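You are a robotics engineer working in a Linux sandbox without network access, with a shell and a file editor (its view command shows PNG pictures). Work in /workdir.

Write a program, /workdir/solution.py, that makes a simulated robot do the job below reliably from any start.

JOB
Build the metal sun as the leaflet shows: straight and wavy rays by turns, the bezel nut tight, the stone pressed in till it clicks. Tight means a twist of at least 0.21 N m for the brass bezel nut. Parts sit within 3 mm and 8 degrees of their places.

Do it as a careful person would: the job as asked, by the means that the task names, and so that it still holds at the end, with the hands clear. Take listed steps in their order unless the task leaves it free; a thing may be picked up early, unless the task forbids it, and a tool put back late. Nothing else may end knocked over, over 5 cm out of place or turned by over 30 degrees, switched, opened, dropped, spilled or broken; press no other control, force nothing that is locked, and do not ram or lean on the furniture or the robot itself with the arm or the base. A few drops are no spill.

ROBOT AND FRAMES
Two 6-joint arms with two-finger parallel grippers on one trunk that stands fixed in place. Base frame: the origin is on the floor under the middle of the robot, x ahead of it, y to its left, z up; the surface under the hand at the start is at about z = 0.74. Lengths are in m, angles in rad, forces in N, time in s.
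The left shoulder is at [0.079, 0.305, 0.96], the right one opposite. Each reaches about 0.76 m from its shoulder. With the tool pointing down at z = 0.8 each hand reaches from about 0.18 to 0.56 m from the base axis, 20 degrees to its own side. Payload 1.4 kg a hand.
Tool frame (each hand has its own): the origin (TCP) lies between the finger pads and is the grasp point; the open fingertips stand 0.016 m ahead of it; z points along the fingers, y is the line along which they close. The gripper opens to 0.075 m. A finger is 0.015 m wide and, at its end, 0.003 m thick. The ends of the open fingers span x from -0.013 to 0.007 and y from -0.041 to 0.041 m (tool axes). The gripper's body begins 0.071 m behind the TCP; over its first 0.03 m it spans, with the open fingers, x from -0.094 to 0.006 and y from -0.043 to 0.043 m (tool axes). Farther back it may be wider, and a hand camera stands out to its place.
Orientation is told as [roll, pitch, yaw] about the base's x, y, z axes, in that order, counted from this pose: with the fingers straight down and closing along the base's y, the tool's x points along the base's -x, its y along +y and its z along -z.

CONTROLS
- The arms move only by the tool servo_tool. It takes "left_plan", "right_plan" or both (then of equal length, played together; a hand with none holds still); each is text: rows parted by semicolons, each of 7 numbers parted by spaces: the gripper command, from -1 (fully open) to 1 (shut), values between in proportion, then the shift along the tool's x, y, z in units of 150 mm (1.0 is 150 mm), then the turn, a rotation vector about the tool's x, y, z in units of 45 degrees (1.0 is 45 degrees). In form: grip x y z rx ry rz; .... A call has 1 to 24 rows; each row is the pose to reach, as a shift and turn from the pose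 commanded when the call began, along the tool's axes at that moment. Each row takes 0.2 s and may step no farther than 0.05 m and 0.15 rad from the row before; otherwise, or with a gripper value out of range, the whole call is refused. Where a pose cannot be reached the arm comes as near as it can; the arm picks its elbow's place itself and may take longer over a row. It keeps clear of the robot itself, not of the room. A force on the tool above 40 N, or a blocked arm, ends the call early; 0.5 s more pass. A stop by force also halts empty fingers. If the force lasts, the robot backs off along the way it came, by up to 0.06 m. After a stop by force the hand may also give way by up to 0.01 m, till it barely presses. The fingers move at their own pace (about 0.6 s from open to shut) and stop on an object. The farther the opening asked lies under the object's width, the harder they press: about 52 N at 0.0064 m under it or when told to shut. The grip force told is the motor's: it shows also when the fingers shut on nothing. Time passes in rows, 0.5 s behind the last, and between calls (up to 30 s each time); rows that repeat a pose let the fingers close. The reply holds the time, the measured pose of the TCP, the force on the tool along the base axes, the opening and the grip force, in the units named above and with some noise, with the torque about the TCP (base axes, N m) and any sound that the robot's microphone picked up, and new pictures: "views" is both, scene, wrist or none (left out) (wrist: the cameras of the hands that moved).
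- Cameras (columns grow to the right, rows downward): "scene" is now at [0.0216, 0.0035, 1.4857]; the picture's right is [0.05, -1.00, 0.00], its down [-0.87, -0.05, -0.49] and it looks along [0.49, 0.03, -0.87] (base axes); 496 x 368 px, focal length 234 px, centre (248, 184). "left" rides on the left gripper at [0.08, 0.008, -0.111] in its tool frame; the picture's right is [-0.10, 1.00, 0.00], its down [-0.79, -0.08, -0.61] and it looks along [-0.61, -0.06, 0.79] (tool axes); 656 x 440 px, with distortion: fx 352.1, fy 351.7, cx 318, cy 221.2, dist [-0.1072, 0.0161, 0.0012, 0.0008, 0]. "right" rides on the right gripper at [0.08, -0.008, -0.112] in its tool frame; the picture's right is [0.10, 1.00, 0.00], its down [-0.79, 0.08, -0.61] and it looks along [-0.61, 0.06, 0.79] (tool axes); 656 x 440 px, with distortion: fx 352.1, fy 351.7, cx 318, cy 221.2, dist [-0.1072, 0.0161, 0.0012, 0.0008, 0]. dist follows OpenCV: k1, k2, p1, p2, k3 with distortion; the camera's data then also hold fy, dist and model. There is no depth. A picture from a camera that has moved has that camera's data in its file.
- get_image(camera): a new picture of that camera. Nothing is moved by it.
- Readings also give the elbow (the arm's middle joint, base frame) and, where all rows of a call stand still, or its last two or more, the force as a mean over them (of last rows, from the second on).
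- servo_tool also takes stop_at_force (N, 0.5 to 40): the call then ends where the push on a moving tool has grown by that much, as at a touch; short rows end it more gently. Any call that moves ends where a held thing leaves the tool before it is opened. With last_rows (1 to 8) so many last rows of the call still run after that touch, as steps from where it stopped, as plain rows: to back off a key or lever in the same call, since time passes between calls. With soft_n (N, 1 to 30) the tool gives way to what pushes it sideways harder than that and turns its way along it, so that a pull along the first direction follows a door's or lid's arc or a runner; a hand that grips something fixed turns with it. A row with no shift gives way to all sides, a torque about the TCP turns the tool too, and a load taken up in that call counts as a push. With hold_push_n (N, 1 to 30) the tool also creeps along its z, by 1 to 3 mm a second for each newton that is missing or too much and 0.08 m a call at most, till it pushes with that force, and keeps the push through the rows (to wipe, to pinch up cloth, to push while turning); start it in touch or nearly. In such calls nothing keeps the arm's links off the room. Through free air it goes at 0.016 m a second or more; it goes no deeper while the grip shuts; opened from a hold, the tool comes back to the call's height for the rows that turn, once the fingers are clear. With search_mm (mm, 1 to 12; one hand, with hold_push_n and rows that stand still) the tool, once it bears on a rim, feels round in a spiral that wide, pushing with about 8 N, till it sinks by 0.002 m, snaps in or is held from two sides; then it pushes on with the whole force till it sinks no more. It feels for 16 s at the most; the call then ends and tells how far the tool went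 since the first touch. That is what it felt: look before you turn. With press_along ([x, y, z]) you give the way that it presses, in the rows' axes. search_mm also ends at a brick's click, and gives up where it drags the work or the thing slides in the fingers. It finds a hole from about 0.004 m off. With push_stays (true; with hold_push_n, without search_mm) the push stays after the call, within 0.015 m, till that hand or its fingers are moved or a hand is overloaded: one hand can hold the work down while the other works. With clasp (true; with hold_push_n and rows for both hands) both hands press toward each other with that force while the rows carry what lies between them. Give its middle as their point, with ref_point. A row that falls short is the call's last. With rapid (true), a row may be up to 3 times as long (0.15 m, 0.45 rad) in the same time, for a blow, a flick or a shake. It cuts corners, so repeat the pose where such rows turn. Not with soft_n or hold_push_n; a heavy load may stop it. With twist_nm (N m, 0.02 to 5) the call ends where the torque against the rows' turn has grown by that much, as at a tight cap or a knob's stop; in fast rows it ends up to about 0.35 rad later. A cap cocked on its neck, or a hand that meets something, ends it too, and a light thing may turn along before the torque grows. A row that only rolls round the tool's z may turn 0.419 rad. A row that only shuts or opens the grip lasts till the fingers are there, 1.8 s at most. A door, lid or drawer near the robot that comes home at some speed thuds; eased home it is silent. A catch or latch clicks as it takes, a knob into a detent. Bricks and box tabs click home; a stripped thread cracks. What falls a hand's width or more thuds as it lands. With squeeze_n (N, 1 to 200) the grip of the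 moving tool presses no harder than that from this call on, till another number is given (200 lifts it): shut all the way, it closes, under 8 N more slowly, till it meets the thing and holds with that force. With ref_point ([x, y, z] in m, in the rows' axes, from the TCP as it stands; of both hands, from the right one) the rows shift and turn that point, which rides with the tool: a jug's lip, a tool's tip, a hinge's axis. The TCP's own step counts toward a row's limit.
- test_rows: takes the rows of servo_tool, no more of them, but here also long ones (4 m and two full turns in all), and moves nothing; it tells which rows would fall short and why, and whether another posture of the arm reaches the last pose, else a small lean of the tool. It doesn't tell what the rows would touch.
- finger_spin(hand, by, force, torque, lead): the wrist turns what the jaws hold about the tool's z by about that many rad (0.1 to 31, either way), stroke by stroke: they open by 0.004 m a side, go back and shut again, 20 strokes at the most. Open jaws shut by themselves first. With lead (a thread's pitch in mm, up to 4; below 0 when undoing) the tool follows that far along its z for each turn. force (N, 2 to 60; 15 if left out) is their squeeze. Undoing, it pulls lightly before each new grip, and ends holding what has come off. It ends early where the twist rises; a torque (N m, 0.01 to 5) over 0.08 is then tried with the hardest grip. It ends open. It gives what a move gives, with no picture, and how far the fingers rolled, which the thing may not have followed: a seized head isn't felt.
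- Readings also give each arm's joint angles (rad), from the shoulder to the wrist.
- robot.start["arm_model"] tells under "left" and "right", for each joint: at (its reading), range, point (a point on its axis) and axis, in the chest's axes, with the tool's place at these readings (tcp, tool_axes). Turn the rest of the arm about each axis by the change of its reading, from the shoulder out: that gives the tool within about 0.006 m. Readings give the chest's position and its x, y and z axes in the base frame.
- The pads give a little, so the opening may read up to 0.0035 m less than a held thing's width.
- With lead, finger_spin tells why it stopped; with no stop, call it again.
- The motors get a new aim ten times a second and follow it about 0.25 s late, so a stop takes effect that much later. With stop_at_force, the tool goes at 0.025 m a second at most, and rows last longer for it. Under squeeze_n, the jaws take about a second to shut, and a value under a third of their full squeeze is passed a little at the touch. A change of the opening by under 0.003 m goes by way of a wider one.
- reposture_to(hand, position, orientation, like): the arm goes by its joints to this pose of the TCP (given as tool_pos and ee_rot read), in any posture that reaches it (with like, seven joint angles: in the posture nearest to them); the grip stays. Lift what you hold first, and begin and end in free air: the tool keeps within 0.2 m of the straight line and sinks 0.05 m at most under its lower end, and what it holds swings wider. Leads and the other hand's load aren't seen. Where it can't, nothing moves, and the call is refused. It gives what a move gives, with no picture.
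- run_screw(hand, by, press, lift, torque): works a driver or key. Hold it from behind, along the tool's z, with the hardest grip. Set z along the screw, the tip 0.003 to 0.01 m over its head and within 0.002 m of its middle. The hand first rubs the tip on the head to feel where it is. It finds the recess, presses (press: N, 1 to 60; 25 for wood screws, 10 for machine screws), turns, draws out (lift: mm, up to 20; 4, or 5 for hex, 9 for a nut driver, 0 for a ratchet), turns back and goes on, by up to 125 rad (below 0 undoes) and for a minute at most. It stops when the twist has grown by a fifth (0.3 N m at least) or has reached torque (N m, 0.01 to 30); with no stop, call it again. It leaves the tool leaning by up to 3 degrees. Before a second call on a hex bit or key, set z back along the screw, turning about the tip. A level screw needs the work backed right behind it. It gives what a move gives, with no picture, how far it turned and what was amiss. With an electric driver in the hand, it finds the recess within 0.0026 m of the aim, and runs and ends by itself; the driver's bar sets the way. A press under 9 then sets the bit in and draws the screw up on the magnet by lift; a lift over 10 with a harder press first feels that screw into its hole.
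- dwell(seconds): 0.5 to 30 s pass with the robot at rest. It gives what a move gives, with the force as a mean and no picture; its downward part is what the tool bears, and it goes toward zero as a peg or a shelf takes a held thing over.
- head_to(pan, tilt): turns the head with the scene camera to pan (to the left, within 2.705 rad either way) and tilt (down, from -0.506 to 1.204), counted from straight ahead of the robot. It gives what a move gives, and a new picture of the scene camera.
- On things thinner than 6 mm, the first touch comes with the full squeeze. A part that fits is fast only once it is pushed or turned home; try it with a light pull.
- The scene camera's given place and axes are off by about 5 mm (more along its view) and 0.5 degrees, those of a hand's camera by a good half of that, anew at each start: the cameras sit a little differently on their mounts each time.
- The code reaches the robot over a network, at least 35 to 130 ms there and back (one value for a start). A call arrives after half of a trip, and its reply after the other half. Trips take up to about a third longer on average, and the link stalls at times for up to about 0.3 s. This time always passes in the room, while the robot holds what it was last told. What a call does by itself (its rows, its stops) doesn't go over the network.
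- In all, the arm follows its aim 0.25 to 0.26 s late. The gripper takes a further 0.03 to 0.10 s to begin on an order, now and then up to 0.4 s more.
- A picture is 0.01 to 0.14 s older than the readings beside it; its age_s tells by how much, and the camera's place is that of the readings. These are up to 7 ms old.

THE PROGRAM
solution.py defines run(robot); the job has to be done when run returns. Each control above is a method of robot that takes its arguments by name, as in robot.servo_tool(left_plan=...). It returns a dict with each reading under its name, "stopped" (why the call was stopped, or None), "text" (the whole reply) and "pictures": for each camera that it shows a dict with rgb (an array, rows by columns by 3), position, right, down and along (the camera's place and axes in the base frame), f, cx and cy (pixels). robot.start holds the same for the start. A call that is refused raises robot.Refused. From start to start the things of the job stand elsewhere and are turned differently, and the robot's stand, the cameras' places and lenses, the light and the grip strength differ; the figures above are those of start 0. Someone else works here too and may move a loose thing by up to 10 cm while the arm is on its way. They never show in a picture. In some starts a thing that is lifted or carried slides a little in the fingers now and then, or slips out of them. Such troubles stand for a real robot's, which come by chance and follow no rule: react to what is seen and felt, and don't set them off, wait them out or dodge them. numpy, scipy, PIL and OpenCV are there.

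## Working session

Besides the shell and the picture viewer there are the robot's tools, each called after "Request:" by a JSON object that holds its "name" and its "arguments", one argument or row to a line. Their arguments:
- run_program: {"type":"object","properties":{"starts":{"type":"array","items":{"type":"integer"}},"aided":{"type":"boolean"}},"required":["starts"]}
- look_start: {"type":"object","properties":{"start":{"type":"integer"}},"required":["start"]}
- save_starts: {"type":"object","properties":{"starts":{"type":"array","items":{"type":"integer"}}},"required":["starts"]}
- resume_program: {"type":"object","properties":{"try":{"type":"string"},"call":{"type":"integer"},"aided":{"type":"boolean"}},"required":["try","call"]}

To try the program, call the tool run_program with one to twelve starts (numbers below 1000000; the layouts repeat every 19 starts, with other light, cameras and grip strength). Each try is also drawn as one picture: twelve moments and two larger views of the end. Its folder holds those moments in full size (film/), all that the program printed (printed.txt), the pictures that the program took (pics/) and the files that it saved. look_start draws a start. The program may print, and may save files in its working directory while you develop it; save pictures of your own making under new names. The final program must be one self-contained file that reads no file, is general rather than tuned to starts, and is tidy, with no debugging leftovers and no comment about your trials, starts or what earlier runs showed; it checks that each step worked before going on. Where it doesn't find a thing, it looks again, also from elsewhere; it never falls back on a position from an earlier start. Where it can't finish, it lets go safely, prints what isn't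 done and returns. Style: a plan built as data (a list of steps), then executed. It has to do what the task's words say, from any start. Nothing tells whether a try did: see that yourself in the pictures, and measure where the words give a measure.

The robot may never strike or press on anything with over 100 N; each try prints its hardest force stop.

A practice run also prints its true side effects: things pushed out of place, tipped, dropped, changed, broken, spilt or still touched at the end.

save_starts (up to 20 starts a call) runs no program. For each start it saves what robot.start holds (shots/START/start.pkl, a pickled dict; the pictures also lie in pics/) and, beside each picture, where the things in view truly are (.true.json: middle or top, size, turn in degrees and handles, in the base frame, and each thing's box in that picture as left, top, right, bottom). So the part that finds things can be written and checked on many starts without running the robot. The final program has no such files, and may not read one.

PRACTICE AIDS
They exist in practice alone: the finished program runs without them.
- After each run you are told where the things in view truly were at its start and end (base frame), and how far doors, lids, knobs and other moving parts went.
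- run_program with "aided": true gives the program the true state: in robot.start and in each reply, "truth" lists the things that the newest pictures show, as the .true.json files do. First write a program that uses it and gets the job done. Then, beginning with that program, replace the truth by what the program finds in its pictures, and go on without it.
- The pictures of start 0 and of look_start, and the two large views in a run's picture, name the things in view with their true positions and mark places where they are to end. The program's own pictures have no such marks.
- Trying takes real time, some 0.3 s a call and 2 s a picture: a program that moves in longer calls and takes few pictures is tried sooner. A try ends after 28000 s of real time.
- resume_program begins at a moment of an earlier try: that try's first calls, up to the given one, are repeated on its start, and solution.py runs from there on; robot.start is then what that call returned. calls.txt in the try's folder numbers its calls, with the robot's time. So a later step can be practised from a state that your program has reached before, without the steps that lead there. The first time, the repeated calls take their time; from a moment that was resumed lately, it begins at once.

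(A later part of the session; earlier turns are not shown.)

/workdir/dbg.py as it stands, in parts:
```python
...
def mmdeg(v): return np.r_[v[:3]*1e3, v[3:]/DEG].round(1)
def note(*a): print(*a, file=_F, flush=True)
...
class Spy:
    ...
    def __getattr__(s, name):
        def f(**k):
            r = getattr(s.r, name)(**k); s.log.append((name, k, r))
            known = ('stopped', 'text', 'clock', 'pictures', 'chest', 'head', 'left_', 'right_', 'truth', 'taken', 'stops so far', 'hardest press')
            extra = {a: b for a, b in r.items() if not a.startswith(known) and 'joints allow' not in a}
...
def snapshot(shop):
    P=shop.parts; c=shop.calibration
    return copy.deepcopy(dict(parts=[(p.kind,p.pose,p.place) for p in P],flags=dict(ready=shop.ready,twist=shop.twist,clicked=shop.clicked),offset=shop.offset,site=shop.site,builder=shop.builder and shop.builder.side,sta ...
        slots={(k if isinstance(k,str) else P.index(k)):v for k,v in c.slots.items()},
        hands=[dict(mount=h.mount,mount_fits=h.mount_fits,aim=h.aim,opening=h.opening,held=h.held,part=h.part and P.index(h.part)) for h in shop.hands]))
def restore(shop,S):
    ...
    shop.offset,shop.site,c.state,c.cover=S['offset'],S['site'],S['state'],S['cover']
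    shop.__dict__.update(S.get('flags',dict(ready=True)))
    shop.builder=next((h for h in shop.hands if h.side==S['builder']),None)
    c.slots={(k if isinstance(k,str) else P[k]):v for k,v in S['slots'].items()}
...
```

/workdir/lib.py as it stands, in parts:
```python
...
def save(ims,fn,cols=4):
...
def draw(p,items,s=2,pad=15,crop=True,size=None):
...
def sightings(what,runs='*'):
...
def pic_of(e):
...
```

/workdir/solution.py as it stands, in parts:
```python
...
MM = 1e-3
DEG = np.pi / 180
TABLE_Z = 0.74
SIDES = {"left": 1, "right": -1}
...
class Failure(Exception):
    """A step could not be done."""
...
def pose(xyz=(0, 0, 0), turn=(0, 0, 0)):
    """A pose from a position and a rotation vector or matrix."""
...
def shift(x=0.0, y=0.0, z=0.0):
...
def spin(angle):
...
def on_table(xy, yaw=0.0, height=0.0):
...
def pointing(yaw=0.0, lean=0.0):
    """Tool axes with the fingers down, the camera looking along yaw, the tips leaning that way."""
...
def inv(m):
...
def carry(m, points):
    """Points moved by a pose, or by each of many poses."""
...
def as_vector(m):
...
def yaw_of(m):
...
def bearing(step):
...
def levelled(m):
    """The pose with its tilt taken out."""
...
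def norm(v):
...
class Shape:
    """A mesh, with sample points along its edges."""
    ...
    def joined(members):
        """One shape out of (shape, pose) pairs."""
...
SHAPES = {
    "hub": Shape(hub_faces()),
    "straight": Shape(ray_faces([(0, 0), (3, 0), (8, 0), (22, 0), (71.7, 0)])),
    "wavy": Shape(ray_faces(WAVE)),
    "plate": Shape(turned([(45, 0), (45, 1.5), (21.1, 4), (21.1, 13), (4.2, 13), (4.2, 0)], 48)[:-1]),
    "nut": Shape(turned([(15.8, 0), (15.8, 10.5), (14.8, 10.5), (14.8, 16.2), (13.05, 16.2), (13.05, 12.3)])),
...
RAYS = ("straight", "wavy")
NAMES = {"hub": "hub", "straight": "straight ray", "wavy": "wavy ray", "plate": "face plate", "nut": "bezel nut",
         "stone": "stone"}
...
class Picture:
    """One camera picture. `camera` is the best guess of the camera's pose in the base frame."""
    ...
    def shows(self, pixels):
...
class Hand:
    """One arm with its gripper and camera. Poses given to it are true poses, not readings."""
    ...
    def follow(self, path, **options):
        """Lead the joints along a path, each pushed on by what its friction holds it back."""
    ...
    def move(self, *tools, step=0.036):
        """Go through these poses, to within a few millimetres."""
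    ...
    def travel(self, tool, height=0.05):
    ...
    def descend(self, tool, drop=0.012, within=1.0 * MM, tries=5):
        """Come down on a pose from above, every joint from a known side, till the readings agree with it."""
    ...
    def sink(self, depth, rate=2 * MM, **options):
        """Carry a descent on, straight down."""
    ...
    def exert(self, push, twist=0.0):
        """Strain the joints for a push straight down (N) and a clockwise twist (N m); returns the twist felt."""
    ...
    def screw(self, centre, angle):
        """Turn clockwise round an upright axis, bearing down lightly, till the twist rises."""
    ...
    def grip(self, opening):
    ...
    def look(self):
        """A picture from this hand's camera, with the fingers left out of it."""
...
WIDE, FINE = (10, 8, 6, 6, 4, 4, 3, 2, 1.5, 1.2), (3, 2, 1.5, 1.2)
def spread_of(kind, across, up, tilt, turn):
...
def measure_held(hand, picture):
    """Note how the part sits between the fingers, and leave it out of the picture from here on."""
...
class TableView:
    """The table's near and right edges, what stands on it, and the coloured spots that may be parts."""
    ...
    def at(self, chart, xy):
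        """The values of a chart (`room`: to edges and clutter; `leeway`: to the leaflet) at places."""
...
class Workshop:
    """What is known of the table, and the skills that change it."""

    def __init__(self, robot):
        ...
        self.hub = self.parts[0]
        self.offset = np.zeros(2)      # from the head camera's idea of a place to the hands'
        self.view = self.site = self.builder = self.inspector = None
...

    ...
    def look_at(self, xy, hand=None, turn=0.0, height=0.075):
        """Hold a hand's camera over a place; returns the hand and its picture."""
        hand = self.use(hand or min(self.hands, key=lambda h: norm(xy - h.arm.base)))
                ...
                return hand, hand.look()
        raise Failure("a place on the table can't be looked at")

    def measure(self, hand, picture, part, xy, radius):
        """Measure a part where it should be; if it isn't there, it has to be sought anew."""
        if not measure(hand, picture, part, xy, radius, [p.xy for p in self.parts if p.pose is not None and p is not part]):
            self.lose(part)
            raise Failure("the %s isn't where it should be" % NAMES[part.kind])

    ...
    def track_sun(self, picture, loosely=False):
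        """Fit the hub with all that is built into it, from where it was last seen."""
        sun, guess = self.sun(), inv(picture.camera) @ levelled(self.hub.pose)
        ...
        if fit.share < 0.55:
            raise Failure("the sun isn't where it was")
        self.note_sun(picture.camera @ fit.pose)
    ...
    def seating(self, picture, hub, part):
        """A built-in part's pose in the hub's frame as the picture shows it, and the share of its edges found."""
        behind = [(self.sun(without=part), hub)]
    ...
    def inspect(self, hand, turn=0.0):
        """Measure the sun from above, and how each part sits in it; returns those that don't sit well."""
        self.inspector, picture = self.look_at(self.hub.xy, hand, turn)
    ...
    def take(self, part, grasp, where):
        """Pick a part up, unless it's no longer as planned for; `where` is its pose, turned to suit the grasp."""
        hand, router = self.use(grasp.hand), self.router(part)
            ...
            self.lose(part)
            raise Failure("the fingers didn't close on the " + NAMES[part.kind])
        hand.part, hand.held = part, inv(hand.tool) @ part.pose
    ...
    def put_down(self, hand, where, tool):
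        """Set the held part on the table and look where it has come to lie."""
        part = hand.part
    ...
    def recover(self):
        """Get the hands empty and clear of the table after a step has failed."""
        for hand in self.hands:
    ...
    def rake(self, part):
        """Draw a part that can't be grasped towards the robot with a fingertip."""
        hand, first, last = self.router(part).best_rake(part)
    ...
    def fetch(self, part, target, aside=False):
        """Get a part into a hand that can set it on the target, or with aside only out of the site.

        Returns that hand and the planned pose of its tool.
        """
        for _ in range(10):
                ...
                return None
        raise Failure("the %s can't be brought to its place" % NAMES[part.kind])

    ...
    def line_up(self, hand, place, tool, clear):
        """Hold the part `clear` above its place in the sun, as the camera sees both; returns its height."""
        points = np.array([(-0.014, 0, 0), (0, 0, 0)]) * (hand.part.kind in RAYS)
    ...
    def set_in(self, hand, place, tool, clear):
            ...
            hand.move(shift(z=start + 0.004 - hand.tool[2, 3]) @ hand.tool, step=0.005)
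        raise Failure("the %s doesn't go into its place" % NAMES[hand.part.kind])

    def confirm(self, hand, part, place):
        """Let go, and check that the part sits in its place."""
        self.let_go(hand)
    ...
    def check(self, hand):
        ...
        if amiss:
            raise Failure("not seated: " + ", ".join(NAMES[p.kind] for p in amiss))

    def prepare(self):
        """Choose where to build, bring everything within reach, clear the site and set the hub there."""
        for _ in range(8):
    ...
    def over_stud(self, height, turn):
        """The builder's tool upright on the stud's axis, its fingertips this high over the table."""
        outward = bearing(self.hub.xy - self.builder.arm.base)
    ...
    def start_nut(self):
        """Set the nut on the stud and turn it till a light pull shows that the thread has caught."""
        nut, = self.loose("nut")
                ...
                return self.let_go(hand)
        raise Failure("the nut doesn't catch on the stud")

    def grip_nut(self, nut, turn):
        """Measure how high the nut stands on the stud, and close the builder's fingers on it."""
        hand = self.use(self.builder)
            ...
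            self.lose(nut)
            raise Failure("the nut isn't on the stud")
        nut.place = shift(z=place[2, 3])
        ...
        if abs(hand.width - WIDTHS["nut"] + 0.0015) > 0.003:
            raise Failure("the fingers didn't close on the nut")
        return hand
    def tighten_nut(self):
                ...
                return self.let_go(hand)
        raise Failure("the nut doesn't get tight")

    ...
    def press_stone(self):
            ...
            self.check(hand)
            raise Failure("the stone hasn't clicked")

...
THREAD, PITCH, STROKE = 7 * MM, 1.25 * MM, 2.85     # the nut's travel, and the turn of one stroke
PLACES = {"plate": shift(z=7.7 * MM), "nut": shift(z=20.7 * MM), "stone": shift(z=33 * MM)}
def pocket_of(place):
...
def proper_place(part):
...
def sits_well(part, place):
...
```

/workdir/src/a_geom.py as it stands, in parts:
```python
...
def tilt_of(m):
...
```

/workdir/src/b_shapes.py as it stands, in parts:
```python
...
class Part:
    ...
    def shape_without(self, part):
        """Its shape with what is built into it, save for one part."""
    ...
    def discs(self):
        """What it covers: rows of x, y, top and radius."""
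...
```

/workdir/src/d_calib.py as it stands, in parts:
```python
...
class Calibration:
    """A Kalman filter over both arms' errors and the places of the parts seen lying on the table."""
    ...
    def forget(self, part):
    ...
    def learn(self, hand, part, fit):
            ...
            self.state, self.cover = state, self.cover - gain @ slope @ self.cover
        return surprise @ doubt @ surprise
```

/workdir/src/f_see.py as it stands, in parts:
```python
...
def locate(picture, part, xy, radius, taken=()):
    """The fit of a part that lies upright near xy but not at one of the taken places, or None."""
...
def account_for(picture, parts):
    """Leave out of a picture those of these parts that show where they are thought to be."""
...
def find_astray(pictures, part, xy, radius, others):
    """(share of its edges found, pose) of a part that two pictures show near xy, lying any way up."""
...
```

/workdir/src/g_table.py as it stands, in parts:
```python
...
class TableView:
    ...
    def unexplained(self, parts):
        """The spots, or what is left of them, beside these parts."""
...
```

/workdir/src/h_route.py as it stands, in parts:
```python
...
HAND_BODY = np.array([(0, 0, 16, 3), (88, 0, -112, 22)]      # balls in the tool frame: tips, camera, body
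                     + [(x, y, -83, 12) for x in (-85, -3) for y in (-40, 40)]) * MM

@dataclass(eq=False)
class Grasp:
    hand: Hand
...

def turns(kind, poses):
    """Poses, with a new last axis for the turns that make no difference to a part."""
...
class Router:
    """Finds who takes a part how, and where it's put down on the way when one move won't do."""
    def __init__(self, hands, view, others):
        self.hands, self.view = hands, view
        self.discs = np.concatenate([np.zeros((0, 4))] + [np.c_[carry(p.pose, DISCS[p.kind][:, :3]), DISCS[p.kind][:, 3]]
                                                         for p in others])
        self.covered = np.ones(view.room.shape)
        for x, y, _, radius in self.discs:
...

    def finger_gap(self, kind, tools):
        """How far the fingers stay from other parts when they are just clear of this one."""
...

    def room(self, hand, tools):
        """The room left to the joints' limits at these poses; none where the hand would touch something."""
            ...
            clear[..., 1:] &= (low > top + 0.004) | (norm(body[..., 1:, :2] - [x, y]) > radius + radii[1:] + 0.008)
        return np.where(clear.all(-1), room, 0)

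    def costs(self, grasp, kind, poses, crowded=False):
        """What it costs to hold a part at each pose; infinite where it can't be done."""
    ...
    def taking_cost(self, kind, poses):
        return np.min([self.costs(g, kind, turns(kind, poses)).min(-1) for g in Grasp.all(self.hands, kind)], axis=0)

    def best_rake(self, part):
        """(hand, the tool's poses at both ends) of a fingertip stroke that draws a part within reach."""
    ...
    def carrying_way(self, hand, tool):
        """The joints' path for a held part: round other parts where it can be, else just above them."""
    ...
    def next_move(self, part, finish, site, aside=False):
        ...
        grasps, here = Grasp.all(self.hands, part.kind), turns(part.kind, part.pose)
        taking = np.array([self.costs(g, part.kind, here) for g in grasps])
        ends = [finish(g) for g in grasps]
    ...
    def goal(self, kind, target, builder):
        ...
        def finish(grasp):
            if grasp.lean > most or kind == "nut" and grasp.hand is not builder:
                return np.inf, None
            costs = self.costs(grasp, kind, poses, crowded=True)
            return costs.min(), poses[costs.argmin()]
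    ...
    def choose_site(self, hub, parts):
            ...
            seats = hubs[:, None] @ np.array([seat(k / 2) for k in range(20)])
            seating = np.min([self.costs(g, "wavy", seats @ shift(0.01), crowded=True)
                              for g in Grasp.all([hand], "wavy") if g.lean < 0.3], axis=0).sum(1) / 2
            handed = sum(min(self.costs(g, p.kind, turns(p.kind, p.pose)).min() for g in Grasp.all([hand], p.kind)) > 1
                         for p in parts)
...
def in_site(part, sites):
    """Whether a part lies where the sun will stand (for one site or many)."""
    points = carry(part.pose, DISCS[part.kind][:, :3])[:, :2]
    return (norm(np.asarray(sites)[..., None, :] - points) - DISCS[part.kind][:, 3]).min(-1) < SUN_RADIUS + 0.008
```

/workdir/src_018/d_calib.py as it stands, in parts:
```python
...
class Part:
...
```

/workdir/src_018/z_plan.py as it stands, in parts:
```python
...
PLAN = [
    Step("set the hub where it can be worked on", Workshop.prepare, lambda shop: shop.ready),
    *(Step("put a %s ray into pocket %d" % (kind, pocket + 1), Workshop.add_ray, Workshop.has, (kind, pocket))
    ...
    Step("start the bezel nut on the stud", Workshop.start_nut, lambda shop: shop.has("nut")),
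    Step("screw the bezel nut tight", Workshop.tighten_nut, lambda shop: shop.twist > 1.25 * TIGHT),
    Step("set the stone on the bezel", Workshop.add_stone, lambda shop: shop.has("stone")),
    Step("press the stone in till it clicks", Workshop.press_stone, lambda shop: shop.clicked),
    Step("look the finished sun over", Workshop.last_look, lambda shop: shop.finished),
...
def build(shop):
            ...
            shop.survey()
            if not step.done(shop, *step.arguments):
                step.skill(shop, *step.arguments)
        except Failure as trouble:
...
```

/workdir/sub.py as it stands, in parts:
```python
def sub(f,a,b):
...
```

```bash
cd /workdir && cat > /tmp/ed2.py <<'E'
from sub import *
between('h_route.py','@dataclass(eq=False)\nclass Grasp','def turns(','''def table_gap(tools):
    """How high the gripper's body and camera stay over the table."""
    return (carry(tools, HAND_BODY[1:, :3])[..., 2] - HAND_BODY[1:, 3]).min(-1) - TABLE_Z


def fingertips(width):
    """The fingertips' corners, when they are just clear of a thing this wide."""
    return np.array([(x, side * (width / 2 + 0.004), z) for side in (-1, 1) for x, z in ((0.003, 0.015), (-0.006, 0.012))])


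@dataclass(eq=False)
class Grasp:
    hand: Hand
    tool: np.ndarray    # in the part's frame
    width: float
    lean: float = 0.0
    penalty: float = 0.0

    @staticmethod
    def all(hands, kind):
        """The ways to hold an upright part, each placed by the lowest corner of the fingertips.

        A ray is held with the camera on the side of its tab or, less gladly, of its tip.
        """
        corner = {"straight": [(8, 0, 0.3), (25, 0, 0.3)], "wavy": [(12.5, 2, 0.3), (30, 2, 0.3)],
                  "hub": [(-6, 0, 10.5)], "plate": [(-6, 0, 5.5)], "nut": [(-6, 0, 3)], "stone": [(-6, 0, 4.5)]}[kind]
        return [Grasp(hand, pose(np.multiply(xyz, MM)) @ spin(side * np.pi) @ shift(lean * 0.18 * MM)
                      @ pointing(0, lean * DEG) @ shift(-6 * MM, 0, -16 * MM), WIDTHS[kind], lean * DEG, 0.4 * side)
                for hand in hands for side, xyz in enumerate(corner) for lean in (0, 12, 24, 33, 40, 45)]

    @staticmethod
    def pinches(hands, part):
        """The ways to hold a part however it lies, with the fingers closing level."""
        axis = part.pose[:3, 0 if part.kind in RAYS else 2]
        yaws = bearing(axis) + np.arange(0, 360, 180 if norm(axis[:2]) > 0.25 else 30) * DEG
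        middles = {"straight": [(x, 0, 4) for x in (16, 6, 28)], "wavy": [(x, 1, 4) for x in (20, 6, 34)],
                   "hub": [(0, 0, 17)], "plate": [(0, 0, 10)]}.get(part.kind, [(0, 0, 7.5)])
        grasps = []
        for (rank, middle), yaw in itertools.product(enumerate(middles), yaws):
            frame = pose(carry(part.pose, np.multiply(middle, MM)), (0, 0, yaw))
            depth = min(0.0045, frame[2, 3] - TABLE_Z - 0.0003)
            x, y, z = carry(inv(frame) @ part.pose, part.shape.points).T
            y = y[(np.abs(x) < 0.006) & (z > 0.001 - depth)] if part.kind in RAYS + ("nut", "stone") else []
            width, centre = (np.ptp(y), (y.max() + y.min()) / 2) if len(y) else (WIDTHS[part.kind], 0)
            for lean in np.array([-38, -20, 0, 20, 33, 44]) * DEG:
                tool = frame @ shift(0.007 * lean, centre, 0.006 * np.sin(abs(lean)) - depth) @ pointing(0, lean)
                grasps += [Grasp(hand, inv(part.pose) @ tool @ shift(z=-0.016), width, lean, 0.3 * rank) for hand in hands]
        return grasps


def landings(part, held, width):
    """The ways to stand a held part on the table, in the frame of its upright place: the most upright first."""
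    found = []
    for turn in [np.eye(4)] + [pose(turn=(side * DEG, 0, 0)) @ pointing(0, lean * DEG) @ held
                               for side in (0, -25, 25, -45, 45) for lean in range(-60, 66, 5)]:
        turn = pose(turn=heading_tilt(turn))
        foot = part.shape.corners[carry(turn, part.shape.corners)[:, 2].argmin()]
        where = shift(*foot[:2]) @ turn @ pose(-foot)
        where = shift(z=max(0.001 - carry(where @ inv(held), fingertips(width))[:, 2].min(), 0)) @ where
        if table_gap(shift(z=TABLE_Z) @ where @ inv(held)) > 0.009:
            found.append(where)
    return sorted(found, key=lambda where: tilt_of(where) + 10 * where[2, 3] * 0)


def heading_tilt(m):
    """The rotation vector of the shortest turn that gives an upright thing the tilt of this pose."""
    axis = np.array([m[2, 1], -m[2, 0], 0])
    return axis / (norm(axis) + 1e-12) * tilt_of(m)


''')
sub('h_route.py','''    return sorted(found, key=lambda where: tilt_of(where) + 10 * where[2, 3] * 0)


def heading_tilt(m):
    """The rotation vector of the shortest turn that gives an upright thing the tilt of this pose."""
    axis = np.array([m[2, 1], -m[2, 0], 0])
    return axis / (norm(axis) + 1e-12) * tilt_of(m)
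''','''    return sorted(found, key=tilt_of)
''')
sub('h_route.py','''        turn = pose(turn=heading_tilt(turn))
''','''        axis = np.array([turn[2, 1], -turn[2, 0], 0])
        turn = pose(turn=axis / (norm(axis) + 1e-12) * tilt_of(turn))
''')
between('h_route.py','        self.discs = np.concatenate([np.zeros((0, 4))]','        self.covered = np.ones','''        self.discs = np.concatenate([np.zeros((0, 4))] + [p.discs for p in others])
''')
between('h_route.py','    def finger_gap(','    def room(','''    def finger_gap(self, width, tools):
        """How far the fingers stay from other parts when they are just clear of the one they take."""
        return self.view.at(self.covered, carry(tools, fingertips(width))).min(-1) - 0.003

''')
sub('h_route.py','''        return np.where(clear.all(-1), room, 0)''','''        return np.where(clear.all(-1) & (table_gap(tools) > 0.002), room, 0)''')
between('h_route.py','    def costs(self, grasp','    def best_rake(','''    def costs(self, grasp, poses, crowded=False):
        """What it costs to hold a part at each pose; infinite where it can't be done."""
        tools = poses @ grasp.tool
        room, gap = self.room(grasp.hand, tools), 1 if crowded else self.finger_gap(grasp.width, tools)
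        cost = (grasp.lean / 0.6) ** 2 + grasp.penalty + 0.3 * np.exp(-4 * room.clip(0)) + 2 * np.exp(-gap / 0.004)
        return np.where((room > 0.05) & (gap > -0.004), cost, np.inf)

    def taking_cost(self, kind, poses, crowded=False):
        return np.min([self.costs(g, turns(kind, poses), crowded).min(-1) for g in Grasp.all(self.hands, kind)], axis=0)

    def best_pinch(self, part):
        """The grasp that best lifts a part out from among others and lets it be turned upright, or None."""
        options = []
        for grasp in Grasp.pinches(self.hands, part):
            cost = 0.3 * self.costs(grasp, part.pose, crowded=True)
            if np.isfinite(cost):
                tips = carry(part.pose @ grasp.tool, fingertips(grasp.width))[:, None]
                clash = np.minimum(self.discs[:, 3] - norm(tips[..., :2] - self.discs[:, :2]), self.discs[:, 2] - tips[..., 2])
                tilt = min(map(tilt_of, landings(part, inv(grasp.tool), grasp.width)), default=np.pi)
                options.append((cost + grasp.penalty + 300 * max(clash.max() + 0.002, 0) + 4 * tilt, len(options), grasp))
        return min(options)[2] if options else None

''')
s=open('/workdir/src/h_route.py').read()
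s=s.replace('self.costs(g, part.kind, ','self.costs(g, ').replace('self.costs(grasp, kind, ','self.costs(grasp, ').replace('self.costs(g, "wavy", ','self.costs(g, ').replace('self.costs(g, p.kind, ','self.costs(g, ')
s=s.replace('kind == "nut" and grasp.hand is not builder','kind != "hub" and grasp.hand is not builder')
s=s.replace('''    points = carry(part.pose, DISCS[part.kind][:, :3])[:, :2]
    return (norm(np.asarray(sites)[..., None, :] - points) - DISCS[part.kind][:, 3]).min(-1) < SUN_RADIUS + 0.008''','''    discs = part.discs
    return (norm(np.asarray(sites)[..., None, :] - discs[:, :2]) - discs[:, 3]).min(-1) < SUN_RADIUS + 0.008''')
open('/workdir/src/h_route.py','w').write(s)
E
PYTHONPATH=/workdir:$PYTHONPATH python /tmp/ed2.py
cat > src/i_work.py <<'E'


# ---------------------------------------------------------------- the work

TIGHT, HOLD_DOWN, STROKE = 0.21, 12.0, 2.85    # the twist asked for (N m), the push with it (N), one stroke (rad)


class Workshop:
    """What is known of the table, and the skills that change it."""

    def __init__(self, robot):
        self.robot, self.calibration, self.sounds = robot, Calibration(), []
        self.hands = [Hand(robot, side, self.calibration, self.sounds) for side in SIDES]
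        self.parts = [Part(kind) for kind in ("hub", "plate", "nut", "stone") + RAYS * 5]
        self.hub, self.plate, self.nut, self.stone = self.parts[:4]
        self.hub.fittings = self.parts[1:]
        self.offset = np.zeros(2)      # from the head camera's idea of a place to the hands'
        self.view = self.site = self.builder = None
        self.glances = 0
        self.twist = 0.0               # how tight the nut is (N m)
        self.prepared = self.pressed = self.finished = False

    def known(self, *without):
        return [p for p in self.parts if p.pose is not None and p not in without]

    def missing(self):
        return [p for p in self.parts if p.pose is None]

    def loose(self, *kinds):
        return [p for p in self.known(self.hub) if p.place is None and p.kind in (kinds or NAMES)]

    def has(self, kind, pocket=None):
        return any(p.kind == kind and pocket in (None, pocket_of(p.place)) for p in self.hub.built)

    def ready(self):
        """Whether the hub stands where the builder can work on it."""
        at_site = self.prepared and self.hub.pose is not None and norm(self.hub.xy - self.site[:2, 3]) < 0.02
        return at_site and not self.hub.astray or bool(self.hub.built)

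    def clicked(self):
        return self.has("stone") and self.sounds[-1:] in (["snap"], ["click"])

    def router(self, *without):
        return Router(self.hands, self.view, self.known(*without))

    def use(self, hand):
        for other in self.hands:
            if other is not hand:
                other.park()
        return hand

    def park(self):
        self.use(None)

    def lose(self, part):
        part.last, part.pose, part.place, part.astray = part.last if part.pose is None else part.xy, None, None, False
        self.calibration.forget(part)

    # ---- finding the parts

    def look_at(self, xy, hand=None, turn=0.0, height=0.075):
        """Hold a hand's camera over a place; returns the hand and its picture."""
        hand = self.use(hand or min(self.hands, key=lambda h: norm(xy - h.arm.base)))
        outward, router = bearing(xy - hand.arm.base), self.router()
        for lean, short, yaw in itertools.product((0, 10, 20, 28, 35), (0, 0.02), (turn, turn / 2, 0)):
            tool = on_table(xy, outward + yaw, height + 0.016) @ shift(-short - lean * 2.4 * MM) @ pointing(0, lean * DEG)
            if router.room(hand, tool) > 0.08:
                hand.opening = hand.FULL_OPENING
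                hand.travel(tool)
                return hand, hand.look()
        raise Failure("a place on the table can't be looked at")

    def measure(self, hand, picture, part, xy, radius):
        """Measure a part where it should be; if it isn't there, it has to be sought anew."""
        if part.astray:
            spread = spread_of(part.kind, 0.003, 0.002, 0.03, 0.05)
            fit = picture.fit(part.shape, inv(picture.camera) @ part.pose, spread, WIDE)
            part.pose, found = picture.camera @ fit.pose, fit.share > 0.45
            Hand.note("measure astray", part.kind, mmdeg(as_vector(part.pose)), round(fit.share, 2))
        else:
            found = measure(hand, picture, part, xy, radius, [p.xy for p in self.known(part)])
        if not found:
            self.lose(part)
            raise Failure("the %s isn't where it should be" % NAMES[part.kind])

    def identify(self, spot):
        """Look closely at a spot for parts that haven't been seen yet; returns the one found there."""
        wanted = {p.kind: p for p in self.missing() if p.last is None and p.kind in spot.kinds}
        if wanted:
            self.glances += 1
            hand, picture = self.look_at(spot.xy, turn=(0, 1.0, -1.0)[self.glances % 3])
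            for part in (wanted[kind] for kind in spot.kinds if kind in wanted):
                if measure(hand, picture, part, spot.xy, max(spot.size, 0.04), [p.xy for p in self.known()]):
                    return part
        return None

    def seek(self, xy, radius, kinds=NAMES):
        """Look at a place from two sides for missing parts, which may lie any way up or on other parts."""
        if not any(p.kind in kinds for p in self.missing()):
            return
        self.glances += 1
        hand, first = self.look_at(xy, turn=(0.6, 0.9, 1.2)[self.glances % 3])
        pictures = first, self.look_at(xy, hand, -0.9, height=0.06)[1]
        fresh = [p for p in self.known(*self.hub.built) if norm(p.xy - xy) < radius + 0.15]
        while fresh is not None:
            for picture in pictures:
                account_for(picture, fresh)
            others = self.known(*self.hub.built * (self.hub.pose is None))
            found = [(*find_astray(pictures, p, xy, radius, others), p)
                     for p in {p.kind: p for p in self.missing() if p.kind in kinds}.values()]
            share, where, part = max(found, key=lambda f: f[0], default=(0, None, None))
            fresh = [self.adopt(part, where)] if share > 0.55 else None

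    def adopt(self, part, where):
        """Note a part that has been found again: in its place, lying ready on the table, or astray."""
        part.pose, place = where, None if self.hub.pose is None or part is self.hub else inv(self.hub.pose) @ where
        if part.built:
            self.note_sun(levelled(where))
        elif place is not None and sits_well(part.kind, place) and self.is_due(part.kind, place):
            part.place = place if part.kind in RAYS else shift(z=place[2, 3])
        elif tilt_of(where) < 4.5 * DEG and where[2, 3] < TABLE_Z + 0.004:
            part.pose = levelled(where)
        else:
            part.astray = True
        Hand.note("ADOPT", part.kind, mmdeg(as_vector(where)), round(tilt_of(where) / DEG), "astray" * part.astray, "built" * (part.place is not None))
        return part

    def is_due(self, kind, place):
        """Whether all that comes before this part in this place has been built in."""
        if kind in RAYS:
            pocket = pocket_of(place)
            return RAYS[pocket % 2] == kind and not self.has(kind, pocket) and self.ready()
        return {"plate": len(self.hub.built) >= 10, "nut": self.has("plate"), "stone": self.twist > TIGHT}[kind]

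    def overlook(self):
        """Take in the table with the head camera, and identify the parts that haven't been seen yet."""
        self.park()
        picture = Picture(self.robot.head_to(pan=0.0, tilt=1.05)["pictures"]["scene"])
        self.view, pairs = TableView(picture, self.offset), []
        for part in self.known(*self.hub.built):
            if not self.view.shows(part):
                self.lose(part)
            else:
                pairs += [part.xy - s.xy for s in self.view.spots if s.size < 0.055 and norm(part.xy - s.xy) < 0.02]
        for spot in sorted(self.view.unexplained(self.known()), key=lambda s: s.xy[1]) + self.view.spots:
            part = self.identify(spot)
            pairs += [part.xy - spot.xy] if part else []
        self.offset = self.offset + (np.median(pairs, axis=0) if len(pairs) > 2 else 0)
        self.view = TableView(picture, self.offset)
        Hand.note("survey", len(self.view.spots), (self.offset * 1e3).round(1), [p.kind for p in self.missing()])

    def survey(self):
        """Check that all lies where it's thought to; find what doesn't, and set right what lies astray."""
        for _ in range(12):
            self.overlook()
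            for spot in self.view.unexplained(self.known()):
                self.seek(spot.xy, min(spot.size, 0.08) + 0.025, spot.kinds)
            for part in self.missing():
                if part.pose is None and part.last is not None:
                    self.seek(part.last, 0.07)
            astray = [p for p in self.parts if p.astray]
            if not astray:
                break
            self.free(max(astray, key=lambda p: p.discs[:, 2].mean()))
        for spot in self.view.spots:
            self.seek(spot.xy, min(spot.size, 0.09) + 0.025, spot.kinds)
        amiss = self.missing() + [p for p in self.parts if p.astray]
        if amiss:
            raise Failure("not found lying ready: " + ", ".join(NAMES[p.kind] for p in amiss))

    # ---- looking at the sun

    def note_sun(self, where):
        self.hub.pose = where
        for part in self.hub.built:
            part.pose = where @ part.place

    def track_sun(self, picture, loosely=False):
        """Fit the hub with all that is built into it, from where it was last seen."""
        sun, guess = self.hub.shape, inv(picture.camera) @ levelled(self.hub.pose)
        spread = [0.004, 0.004, 0.002, 0.01, 0.01, 0.03 if loosely else 0.01]
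        fit = picture.fit(sun, guess, spread, WIDE)
        for x, y in [(1, 0), (-1, 0), (0, 1), (0, -1)] if fit.share < 0.8 else []:
            fit = max(fit, picture.fit(sun, guess @ shift(0.005 * x, 0.005 * y), spread, WIDE), key=lambda f: f.score)
        for angle in np.r_[1:13, -12:0] * 3 * DEG if fit.share < 0.65 else []:
            fit = max(fit, picture.fit(sun, guess @ spin(angle), spread, WIDE), key=lambda f: f.score)
        Hand.note("sun", mmdeg(as_vector(inv(self.hub.pose) @ picture.camera @ fit.pose)), round(fit.share, 2), int(fit.score))
        if fit.share < 0.55:
            self.lose(self.hub)
            raise Failure("the sun isn't where it was")
        self.note_sun(picture.camera @ fit.pose)
        return fit.pose

    def seating(self, picture, hub, part):
        """A built-in part's pose in the hub's frame as the picture shows it, and the share of its edges found."""
        behind, proper = [(self.hub.shape_without(part), hub)], proper_place(part.kind, part.place)
        if part.kind in RAYS:
            fit = picture.fit(part.shape, hub @ proper, spread_of(part.kind, 0.002, 0.001, 0.02, 0.04), WIDE[2:], behind)
        else:
            spread = spread_of(part.kind, 0.001 if part.kind == "stone" else 1e-5, 0.003, 0.02, 0)
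            fit = max((picture.fit(part.shape, hub @ shift(z=z * MM) @ part.place, spread, FINE * 2, behind)
                       for z in (-1, 0, 1)), key=lambda f: f.score)
        Hand.note("sits", part.kind, mmdeg(as_vector(inv(proper) @ inv(hub) @ fit.pose)), round(fit.share, 2))
        return inv(hub) @ fit.pose, fit.share

    def inspect(self, turn):
        """Measure the sun from above, and how each part sits in it; returns those that don't sit well."""
        picture = self.look_at(self.hub.xy, self.builder, turn)[1]
        hub, built, amiss = self.track_sun(picture, loosely=True), self.hub.built, []
        if built and not self.has("plate"):
            rays = Shape.joined([(p.shape, p.place) for p in built])
            hub = picture.fit(SHAPES["hub"], hub, [0.002, 0.002, 0.001, 0.005, 0.005, 0.02], FINE, [(rays, hub)]).pose
        for part in built:
            place, share = self.seating(picture, hub, part)
            enough = 0.35 if part.kind not in RAYS else 0.6 if self.has("plate") else 0.74
            if share < enough or not sits_well(part.kind, place):
                amiss.append(part)
            elif part.kind in RAYS:
                part.place = place
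        self.note_sun(picture.camera @ hub)
        return amiss

    def check(self):
        """Look the sun over; what two views show out of place has to be found anew, unless it's shut in."""
        votes = Counter(self.inspect(0.9) + self.inspect(-0.9))
        votes.update(self.inspect(0) if 1 in votes.values() else [])
        amiss, top = [p for p in votes if votes[p] > 1], max(p.place[2, 3] for p in self.hub.built)
        for part in amiss:
            if part.place[2, 3] > top - 0.004:
                self.lose(part)
        if amiss:
            raise Failure("not seated: " + ", ".join(NAMES[p.kind] for p in amiss))

    # ---- handling loose parts

    def take(self, part, grasp, where):
        """Pick a part up, unless it's no longer as planned for; `where` is its pose, turned to suit the grasp."""
        hand, turn = self.use(grasp.hand), inv(part.pose) @ where
        gap = self.router(part).finger_gap(grasp.width, where @ grasp.tool)
        hand.opening = grasp.width + np.clip(gap + 0.008, 0.007, 0.018)
        hand.travel(shift(z=0.03) @ where @ grasp.tool)
        self.measure(hand, hand.look(), part, part.xy, 0.04)
        planned, where = where, part.pose @ turn if part.kind in RAYS else pose(part.pose[:3, 3], where[:3, :3])
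        change = as_vector(inv(planned) @ where)
        if norm(change[:3]) > 0.014 or norm(change[3:]) > 0.2 or hand.room(where @ grasp.tool) < 0.02:
            return False
        hand.descend(where @ grasp.tool, within=1.3 * MM, tries=3)
        hand.grip(0)
        self.calibration.forget(part)
        Hand.note("take", hand.side[0], part.kind, int(grasp.lean / DEG), grasp.penalty, round(grasp.width, 4), hand.width)
        if abs(hand.width - grasp.width + 0.0015) > (0.3 * grasp.width if part.astray else 0.003):
            self.lose(part)
            raise Failure("the fingers didn't close on the " + NAMES[part.kind])
        off_centre = (inv(hand.tool) @ where @ grasp.tool)[1, 3]
        hand.part, hand.grip_width = part, hand.width
        hand.held = hand.gripped = shift(y=-off_centre) @ inv(hand.tool) @ part.pose
        hand.move(shift(z=0.012) @ hand.tool, step=0.006)
        return True

    def holding_at(self, hand, where, tool):
        """The tool's pose that has the held part at `where`; a round part keeps the heading of `tool`."""
        if hand.part.kind not in RAYS:
            where = where @ spin(yaw_of(inv(where) @ tool @ hand.held))
        return where @ inv(hand.held)

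    def carry_to(self, hand, tool):
        hand.follow(self.router(hand.part).carrying_way(hand, tool))

    def let_go(self, hand):
        hand.part = hand.held = None
        hand.grip(hand.width + 0.011)
        hand.move(shift(z=0.03) @ hand.tool, step=0.008)

    def put_down(self, hand, where, tool):
        """Set the held part on the table and look where it has come to lie."""
        part = hand.part
        self.carry_to(hand, shift(z=0.015) @ self.holding_at(hand, where, tool))
        hand.move(shift(z=-0.003) @ self.holding_at(hand, where, tool), step=0.004)
        part.pose = levelled(hand.tool @ hand.held)
        self.let_go(hand)
        if part.astray:
            self.lose(part)
        else:
            self.measure(hand, hand.look(), part, part.xy, 0.025)

    def put_away(self, hand):
        """Set the held part down at the handiest free place, as nearly upright as the arm can hold it there."""
        part, router, grasp = hand.part, self.router(hand.part), Grasp(hand, inv(hand.held), hand.width)
        places, costs = router.free_places(part.kind, self.site[:2, 3])
        costs = costs + 10 * norm(places[:, :2, 3] - hand.tool[:2, 3]) + router.taking_cost(part.kind, places)
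        handiest = costs.argsort()[:1500]
        for landing in landings(part, hand.held, hand.width):
            wheres = turns(part.kind, places[handiest]) @ landing
            total = router.costs(grasp, wheres) + costs[handiest, None]
            if np.isfinite(total).any():
                where, part.astray = wheres[np.unravel_index(total.argmin(), total.shape)], part.astray or tilt_of(landing) > 0.1
                Hand.note("put away", part.kind, round(tilt_of(landing) / DEG), mmdeg(as_vector(where)))
                return self.put_down(hand, where, where @ grasp.tool)
        raise Failure("there is no place to put the %s down" % NAMES[part.kind])

    def recover(self):
        """Get the hands empty and clear of the table after a step has failed."""
        for hand in self.hands:
            part, hand.part = hand.part, None
            if part and part.place is None:
                hand.grip(0)
                part.pose = hand.tool @ hand.held
                if hand.width > 0.6 * hand.grip_width:
                    hand.part = part
                    hand.move(shift(z=0.012) @ hand.tool, step=0.006)
                    self.put_away(hand)
                else:
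                    self.lose(part)
            if hand.opening == 0:
                self.let_go(hand)

    def rake(self, part):
        """Draw a part that can't be grasped towards the robot with a fingertip."""
        hand, first, last = self.router(part).best_rake(part)
        self.measure(*self.look_at(part.xy, hand, height=0.055), part, part.xy, 0.04)
        hand, first, last = self.router(part).best_rake(part)
        Hand.note("rake", hand.side[0], part.kind, (first[:3, 3] * 1e3).round(), (last[:3, 3] * 1e3).round(), np.arccos(-first[2, 2]) / DEG)
        self.use(hand).opening = 0
        hand.travel(shift(z=0.025) @ first)
        hand.descend(shift(z=0.003) @ first, drop=0.015, within=2.5 * MM, tries=2)
        self.calibration.forget(part)
        hand.move(first, last, step=0.006)
        back = (first - last)[:2, 3]
        hand.move(shift(*(0.01 * back / norm(back)), 0.02) @ last, step=0.008)
        near = part.xy - 0.6 * back
        self.measure(*self.look_at(near, hand), part, near, 0.05)

    def free(self, part):
        """Shift a part that can't be taken as it lies: lift it out and set it down upright, or draw it nearer."""
        far = not part.astray and np.isinf(self.router(part).taking_cost(part.kind, part.pose, crowded=True))
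        grasp = None if far else self.router(part).best_pinch(part)
        if grasp is None:
            self.rake(part)
        elif self.take(part, grasp, part.pose):
            self.put_away(grasp.hand)

    def fetch(self, part, target, aside=False):
        """Get a part into a hand that can set it on the target, or with aside only out of the site.

        Returns that hand and the planned pose of its tool.
        """
        for _ in range(10):
            router = self.router(part)
            cost, grasp, here, there, final = router.next_move(
                part, router.goal(part.kind, target, self.builder), self.site[:2, 3], aside)
            if np.isinf(cost):
                self.free(part)
            elif self.take(part, grasp, here):
                if final:
                    return grasp.hand, there @ grasp.tool
                self.put_down(grasp.hand, there, there @ grasp.tool)
            if aside and not in_site(part, self.site[:2, 3]):
                return None
        raise Failure("the %s can't be brought to its place" % NAMES[part.kind])

    # ---- building

    def line_up(self, hand, place, tool, clear):
        """Hold the part `clear` above its place in the sun, as the camera sees both; returns its height."""
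        points = np.array([(-0.014, 0, 0), (0, 0, 0)]) * (hand.part.kind in RAYS)
        self.carry_to(hand, shift(z=clear + 0.008) @ self.holding_at(hand, self.hub.pose @ place, tool))
        for attempt in range(8):
            if attempt:
                hand.descend(shift(z=clear) @ self.holding_at(hand, self.hub.pose @ place, tool), within=0.6 * MM)
            picture = hand.look()
            measure_held(hand, picture)
            self.track_sun(picture)
            miss = inv(self.hub.pose @ place) @ hand.tool @ hand.held
            Hand.note("MISS", mmdeg(as_vector(miss)))
            sideways = (carry(miss, points) - points)[:, :2] * [0.5 if hand.part.kind in RAYS else 1, 1]
            if attempt and norm(sideways).max() < (0.6 + attempt / 15) * MM:
                break
        return miss[2, 3]

    def set_in(self, hand, place, tool, clear):
        """Lower the held part into its place; if it comes to rest too high, try again, also a little to the side."""
        for x, y in (0, 0), (0, 0), (0.5, 0.9), (0.5, -0.9):
            height, start = self.line_up(hand, place @ shift(x * MM, y * MM), tool, clear), hand.tool[2, 3]
            hand.sink(height + 0.005)
            Hand.note("SUNK", x, y, round(height * 1e3, 1), round((start - hand.tool[2, 3]) * 1e3, 1), hand.reply[hand.side + "_force"])
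            if start - hand.tool[2, 3] > height - 0.002:
                return
            hand.move(shift(z=start + 0.004 - hand.tool[2, 3]) @ hand.tool, step=0.005)
        raise Failure("the %s doesn't go into its place" % NAMES[hand.part.kind])

    def confirm(self, hand, place):
        """Let go, and check that the part sits in its place."""
        hand.part.place = place
        self.note_sun(self.hub.pose)
        self.let_go(hand)
        self.check()

    def prepare(self):
        """Choose where to build, bring everything within reach, clear the site and set the hub there."""
        for _ in range(8):
            far = [p for p in self.parts if np.isinf(self.router(p).taking_cost(p.kind, p.pose, crowded=True))]
            if not far:
                break
            self.rake(min(far, key=lambda p: p.xy[0]))
        if self.site is None:
            self.site, self.builder = self.router(*self.parts).choose_site(self.hub, self.loose())
            Hand.note("site", self.builder.side, self.site[:2, 3])
        self.clear_site()
        if norm(self.hub.xy - self.site[:2, 3]) > 0.008:
            hand, tool = self.fetch(self.hub, self.site)
            self.put_down(hand, self.site, tool)
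        for turn in 1.0, -1.0, 0:
            self.measure(*self.look_at(self.hub.xy, self.builder, turn), self.hub, self.hub.xy, 0.02)
        self.prepared = True

    def clear_site(self):
        while True:
            inside = [p for p in self.loose() if in_site(p, self.site[:2, 3])]
            if not inside:
                return
            part = min(inside, key=lambda p: self.router(p).taking_cost(p.kind, p.pose))
            self.fetch(part, self.site @ PLACES.get(part.kind, seat(0)), aside=True)

    def bring(self, part, place):
        """Get a part into the builder's hand; returns the planned pose of its tool."""
        self.site = on_table(self.hub.xy, yaw_of(self.site)) if self.hub.built else self.site
        self.clear_site()
        return self.fetch(part, levelled(self.hub.pose) @ place)[1]

    def add_ray(self, kind, pocket):
        def effort(part):
            router = self.router(part)
            finish = router.goal(kind, levelled(self.hub.pose) @ seat(pocket), self.builder)
            direct = min(router.costs(g, part.pose) + finish(g)[0] for g in Grasp.all([self.builder], kind))
            return min(direct, 4.0) + norm(part.xy - self.hub.xy)

        tool = self.bring(min(self.loose(kind), key=effort), seat(pocket))
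        self.set_in(self.builder, seat(pocket) @ shift(0.4 * MM), tool, 0.0095)
        self.confirm(self.builder, seat(pocket))

    def add_plate(self):
        self.set_in(self.builder, PLACES["plate"], self.bring(self.plate, PLACES["plate"]), 0.025)
        self.confirm(self.builder, PLACES["plate"])

    def over_stud(self, height, turn):
        """The builder's tool upright on the stud's axis, its fingertips this high over the table."""
        outward = bearing(self.hub.xy - self.builder.arm.base)
        return on_table(self.hub.xy, outward + turn, height + 0.016) @ pointing()

    def start_nut(self):
        """Set the nut on the stud and turn it till a light pull shows that the thread has caught."""
        hand = self.builder
        self.bring(self.nut, PLACES["nut"])
        for _ in range(4):
            hand.sink(self.line_up(hand, PLACES["nut"], self.over_stud(0, STROKE / 2), 0.012) - THREAD + 0.003)
            self.nut.place = shift(z=THREAD - PITCH * STROKE / (2 * np.pi)) @ PLACES["nut"]
            self.note_sun(self.hub.pose)
            hand.screw(self.hub.xy, STROKE)
            hand.exert(0)
            low = hand.tool[2, 3]
            hand.exert(-6)
            rise = hand.tool[2, 3] - low
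            hand.exert(0)
            Hand.note("PULL", round(rise * 1e3, 1), hand.reply[hand.side + "_force"])
            if rise < 0.0025:
                return self.let_go(hand)
            self.nut.place = None
        raise Failure("the nut doesn't catch on the stud")

    def grip_nut(self):
        """Measure how high the nut stands on the stud, and close the builder's fingers on it."""
        hand, nut = self.use(self.builder), self.nut
        hand.opening = WIDTHS["nut"] + 0.018
        hand.travel(self.over_stud(nut.place[2, 3] + 0.018, STROKE / 2), 0.04)
        picture = hand.look()
        place, share = self.seating(picture, self.track_sun(picture, loosely=True), nut)
        if share < 0.35:
            self.lose(nut)
            raise Failure("the nut isn't on the stud")
        nut.place = shift(z=place[2, 3])
        hand.descend(self.over_stud(place[2, 3] + 0.0045, STROKE / 2), within=1.2 * MM, tries=3)
        hand.grip(0)
        if abs(hand.width - WIDTHS["nut"] + 0.0015) > 0.003:
            raise Failure("the fingers didn't close on the nut")

    def wrench(self, idle):
        """Twist the gripped nut harder and harder, with a push that keeps the sun from spinning."""
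        hand, felt = self.builder, []
        hand.exert(HOLD_DOWN)
        start = hand.tool
        for twist in np.arange(0.45, 1.5, 0.06):
            felt.append(hand.exert(HOLD_DOWN, twist) - idle)
            if len(felt) > 2 and (np.mean(felt[-3:]) > 1.6 * TIGHT or norm((hand.tool - start)[:2, 3]) > 0.005):
                break
        Hand.note("TWIST", np.round(felt, 2), idle, mmdeg(as_vector(inv(start) @ hand.tool)))
        return min(np.mean(felt[-3:]), felt[-1] + 0.04)

    def tighten_nut(self):
        """Run the nut down stroke by stroke till it resists or takes the sun along, then tighten it."""
        hand, idle, resisted = self.builder, [0.05], False
        for _ in range(24):
            before = self.hub.pose
            self.grip_nut()
            spun = abs(yaw_of(inv(before) @ self.hub.pose)) > 10 * DEG
            if (resisted or spun) and self.nut.place[2, 3] < PLACES["nut"][2, 3] + 0.003:
                self.twist = self.wrench(np.median(idle))
                resisted = self.twist > 0.5 * TIGHT
            else:
                idle.append(hand.screw(self.hub.xy, STROKE))
                resisted = bool(hand.reply["stopped"])
            hand.exert(0)
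            hand.grip(WIDTHS["nut"] + 0.018)
            if self.twist > 1.3 * TIGHT:
                self.nut.place = PLACES["nut"]
                self.let_go(hand)
                return self.check()
        raise Failure("the nut doesn't get tight")

    def add_stone(self):
        hand = self.builder
        height = self.line_up(hand, PLACES["stone"], self.bring(self.stone, PLACES["stone"]), 0.008)
        self.sounds.clear()
        self.pressed = False
        hand.sink(height + 0.001)
        self.confirm(hand, PLACES["stone"])

    def press_stone(self):
        """Press on the stone's top with shut fingertips, harder and harder till it has clicked."""
        hand, top = self.use(self.builder), PLACES["stone"][2, 3] + 0.015
        hand.opening = 0
        hand.travel(self.over_stud(top + 0.02, 0))
        self.track_sun(hand.look(), loosely=True)
        hand.descend(self.over_stud(top + 0.007, 0), within=0.8 * MM)
        hand.sink(0.007)
        for push in range(4, 25, 4):
            hand.exert(push)
            Hand.note("  press", push, hand.reply[hand.side + "_force"])
            if self.clicked() and push >= 12:
                break
        hand.exert(0)
        self.let_go(hand)
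        self.pressed = True
        if not self.clicked():
            self.check()
            raise Failure("the stone hasn't clicked")

    def last_look(self):
        self.check()
        self.finished = True
E
cat > /tmp/ed3.py <<'E'
from sub import *
sub('z_plan.py','Workshop.prepare, lambda shop: shop.ready)','Workshop.prepare, Workshop.ready)')
sub('z_plan.py','shop.twist > 1.25 * TIGHT','shop.twist > 1.3 * TIGHT')
sub('z_plan.py','lambda shop: shop.clicked)','lambda shop: shop.pressed and shop.clicked())')
sub('z_plan.py','''            if not step.done(shop, *step.arguments):
                step.skill''','''            if step is next((s for s in PLAN if not s.done(shop, *s.arguments)), None):
                step.skill''')
sub('/workdir/dbg.py','flags=dict(ready=shop.ready,twist=shop.twist,clicked=shop.clicked)','flags=dict(prepared=shop.prepared,twist=shop.twist,pressed=shop.pressed),extra=[(p.astray,p.last) for p in P],sounds=shop.sounds')
sub('/workdir/dbg.py',"opening=h.opening,held=h.held,","opening=h.opening,held=h.held,gripped=h.gripped,grip_width=h.grip_width,")
sub('/workdir/dbg.py',"    shop.__dict__.update(S.get('flags',dict(ready=True)))\n","""    F=dict(S['flags']); F.setdefault('prepared',F.pop('ready',False)); F.pop('clicked',0); shop.__dict__.update(F); shop.sounds[:]=S.get('sounds',[])
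    for p,(a,b) in zip(P,S.get('extra',[(False,None)]*14)): p.astray,p.last=a,b
""")
sub('d_calib.py','''        return surprise @ doubt @ surprise
''','')
E
PYTHONPATH=/workdir:$PYTHONPATH python /tmp/ed3.py; sh build.sh x3.py; python -c "import ast;ast.parse(open('solution.py').read())"; python -m pyflakes solution.py 2>&1 | head; cat x3.py x8.py | head -40; (python ti.py '[4-9]' > /tmp/a.txt &  python ti.py '[12]*' > /tmp/b.txt; wait); cat /tmp/a.txt /tmp/b.txt
```

```text
python3.13: No module named pyflakes
_run=run
def run(robot):
    robot=Spy(robot)
    try: _run(robot)
    finally: robot.save()
def run(robot):
    robot=Spy(robot); shop=Workshop(robot)
    try:
        c=robot.start['clock']
        restore(shop,_pk.load(open('/workdir/runs/012_start3/snap370.pkl' if c<900 else '/workdir/runs/012_start13/snap567.pkl','rb')))
        build(shop,PLAN[-4:])
    finally: robot.save()
good 018_start4 55 nut False 0.73 312 745 [0]
good 018_start4 61 nut False 0.74 185 739 [0]
BAD  018_start4 65 straight False 0.7 256 712 []
good 018_start4 67 nut False 0.76 192 739 [0]
BAD  018_start4 73 straight False 0.74 211 753 []
BAD  018_start4 125 straight False 0.75 192 753 []
BAD  018_start4 127 straight False 0.74 159 722 []
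BAD  018_start5 356 straight False 0.85 195 725 [16]
good 018_start5 371 straight False 0.76 236 741 [16]
BAD  018_start5 386 straight False 0.85 193 724 [16]
BAD  018_start5 401 straight True 0.86 198 725 [16]
good 018_start5 407 straight False 0.74 195 752 [16]
good 018_start5 422 straight False 0.73 213 746 [16]
good 018_start5 437 straight False 0.72 216 745 [16]
good 018_start6 140 straight True 0.77 393 741 [0]
good 018_start6 149 straight True 0.76 365 739 [0]
good 018_start9 103 straight True 0.78 354 740 [0]
0.805521500261524 316
('hub', True) 30 [0.88 0.9  0.97 0.99 0.99]
('nut', True) 17 [0.73 0.74 0.85 0.98 0.98]
('plate', True) 14 [0.8  0.82 0.89 0.94 0.95]
('stone', True) 31 [0.79 0.88 0.92 0.97 0.98]
('straight', False) 7 [0.7  0.71 0.75 0.86 0.86]
('straight', True) 100 [0.72 0.77 0.94 0.99 1.  ]
('wavy', True) 64 [0.82 0.87 0.95 0.99 1.  ]
good 018_start10 54 nut True 0.78 302 738 [0]
good 018_start10 110 straight True 0.75 282 738 [0]
BAD  018_start11 110 straight False 0.7 182 750 []
BAD  018_start15 82 straight False 0.75 269 713 []
BAD  018_start15 132 straight False 0.85 246 719 []
BAD  018_start15 134 straight False 0.71 285 707 []
BAD  018_start15 158 straight False 0.77 263 719 []
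BAD  018_start15 208 straight False 0.84 251 720 []
BAD  018_start15 210 straight False 0.7 291 710 []
good 018_start16 378 nut True 0.75 323 746 [0]
good 018_start2 460 nut True 0.76 222 740 [0]
0.8713068388745876 499
('hub', True) 40 [0.9  0.92 0.97 0.99 0.99]
('nut', True) 23 [0.75 0.76 0.87 0.98 0.99]
('plate', True) 18 [0.85 0.86 0.9  0.97 0.98]
('stone', True) 20 [0.84 0.91 0.95 0.96 0.99]
('straight', False) 7 [0.7  0.7  0.75 0.84 0.85]
('straight', True) 105 [0.75 0.82 0.94 0.99 1.  ]
('wavy', True) 108 [0.83 0.9  0.95 0.99 1.  ]
```

```bash
cd /workdir && cat > tj.py <<'E'
from lib import *
want={('4',65),('4',73),('4',125),('4',127),('11',110),('15',82),('15',132),('5',356)}
ims=[]
for r in sorted({w[0] for w in want}):
  for e in sightings(('measure',),r):
    if (r,e['call']) in want and e['kind']=='straight':
        p=pic_of(e); f=locate(p,Part(e['kind'],e['expected']),e['xy'],e['radius'],e['taken'])
        if f is None: print(r,e['call'],None); continue
        print(r,e['call'],round(f.share,2),int(f.score),mmdeg(as_vector(p.camera@f.pose)),e['radius'],e['xy'])
        ims.append(draw(p,[(SHAPES['straight'],f.pose)],size=330,pad=60))
save(ims,'v/a.png',4)
E
python tj.py
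```

```text
11 110 0.7 182 [310.9 129.5 749.7  -1.8   0.3  82.4] 0.04 [0.319 0.095]
15 82 0.75 269 [487.5 157.7 713.   -2.1  -1.2  13.7] 0.050981252533192724 [0.491 0.163]
15 132 0.85 246 [485.2 168.2 719.    0.1  -1.2  13.8] 0.05064386838461835 [0.488 0.161]
4 65 0.7 256 [ 337.8 -299.6  711.6   -0.4    0.2   41.1] 0.04921743852572081 [ 0.33  -0.289]
4 73 0.74 211 [ 586.4 -119.6  752.8   -2.4    2.2    6. ] 0.04129991738106497 [ 0.559 -0.171]
4 125 0.75 192 [ 581.1 -115.4  752.9   -3.2    3.2    5.5] 0.04339241830964202 [ 0.56  -0.173]
4 127 0.74 159 [612.2 -96.1 722.3   0.9   0.    4. ] 0.050397221275539465 [ 0.616 -0.099]
5 356 0.85 195 [ 475.4 -296.3  724.7    0.5   -0.3   16.5] 0.13292144021958477 [ 0.408 -0.301]
```

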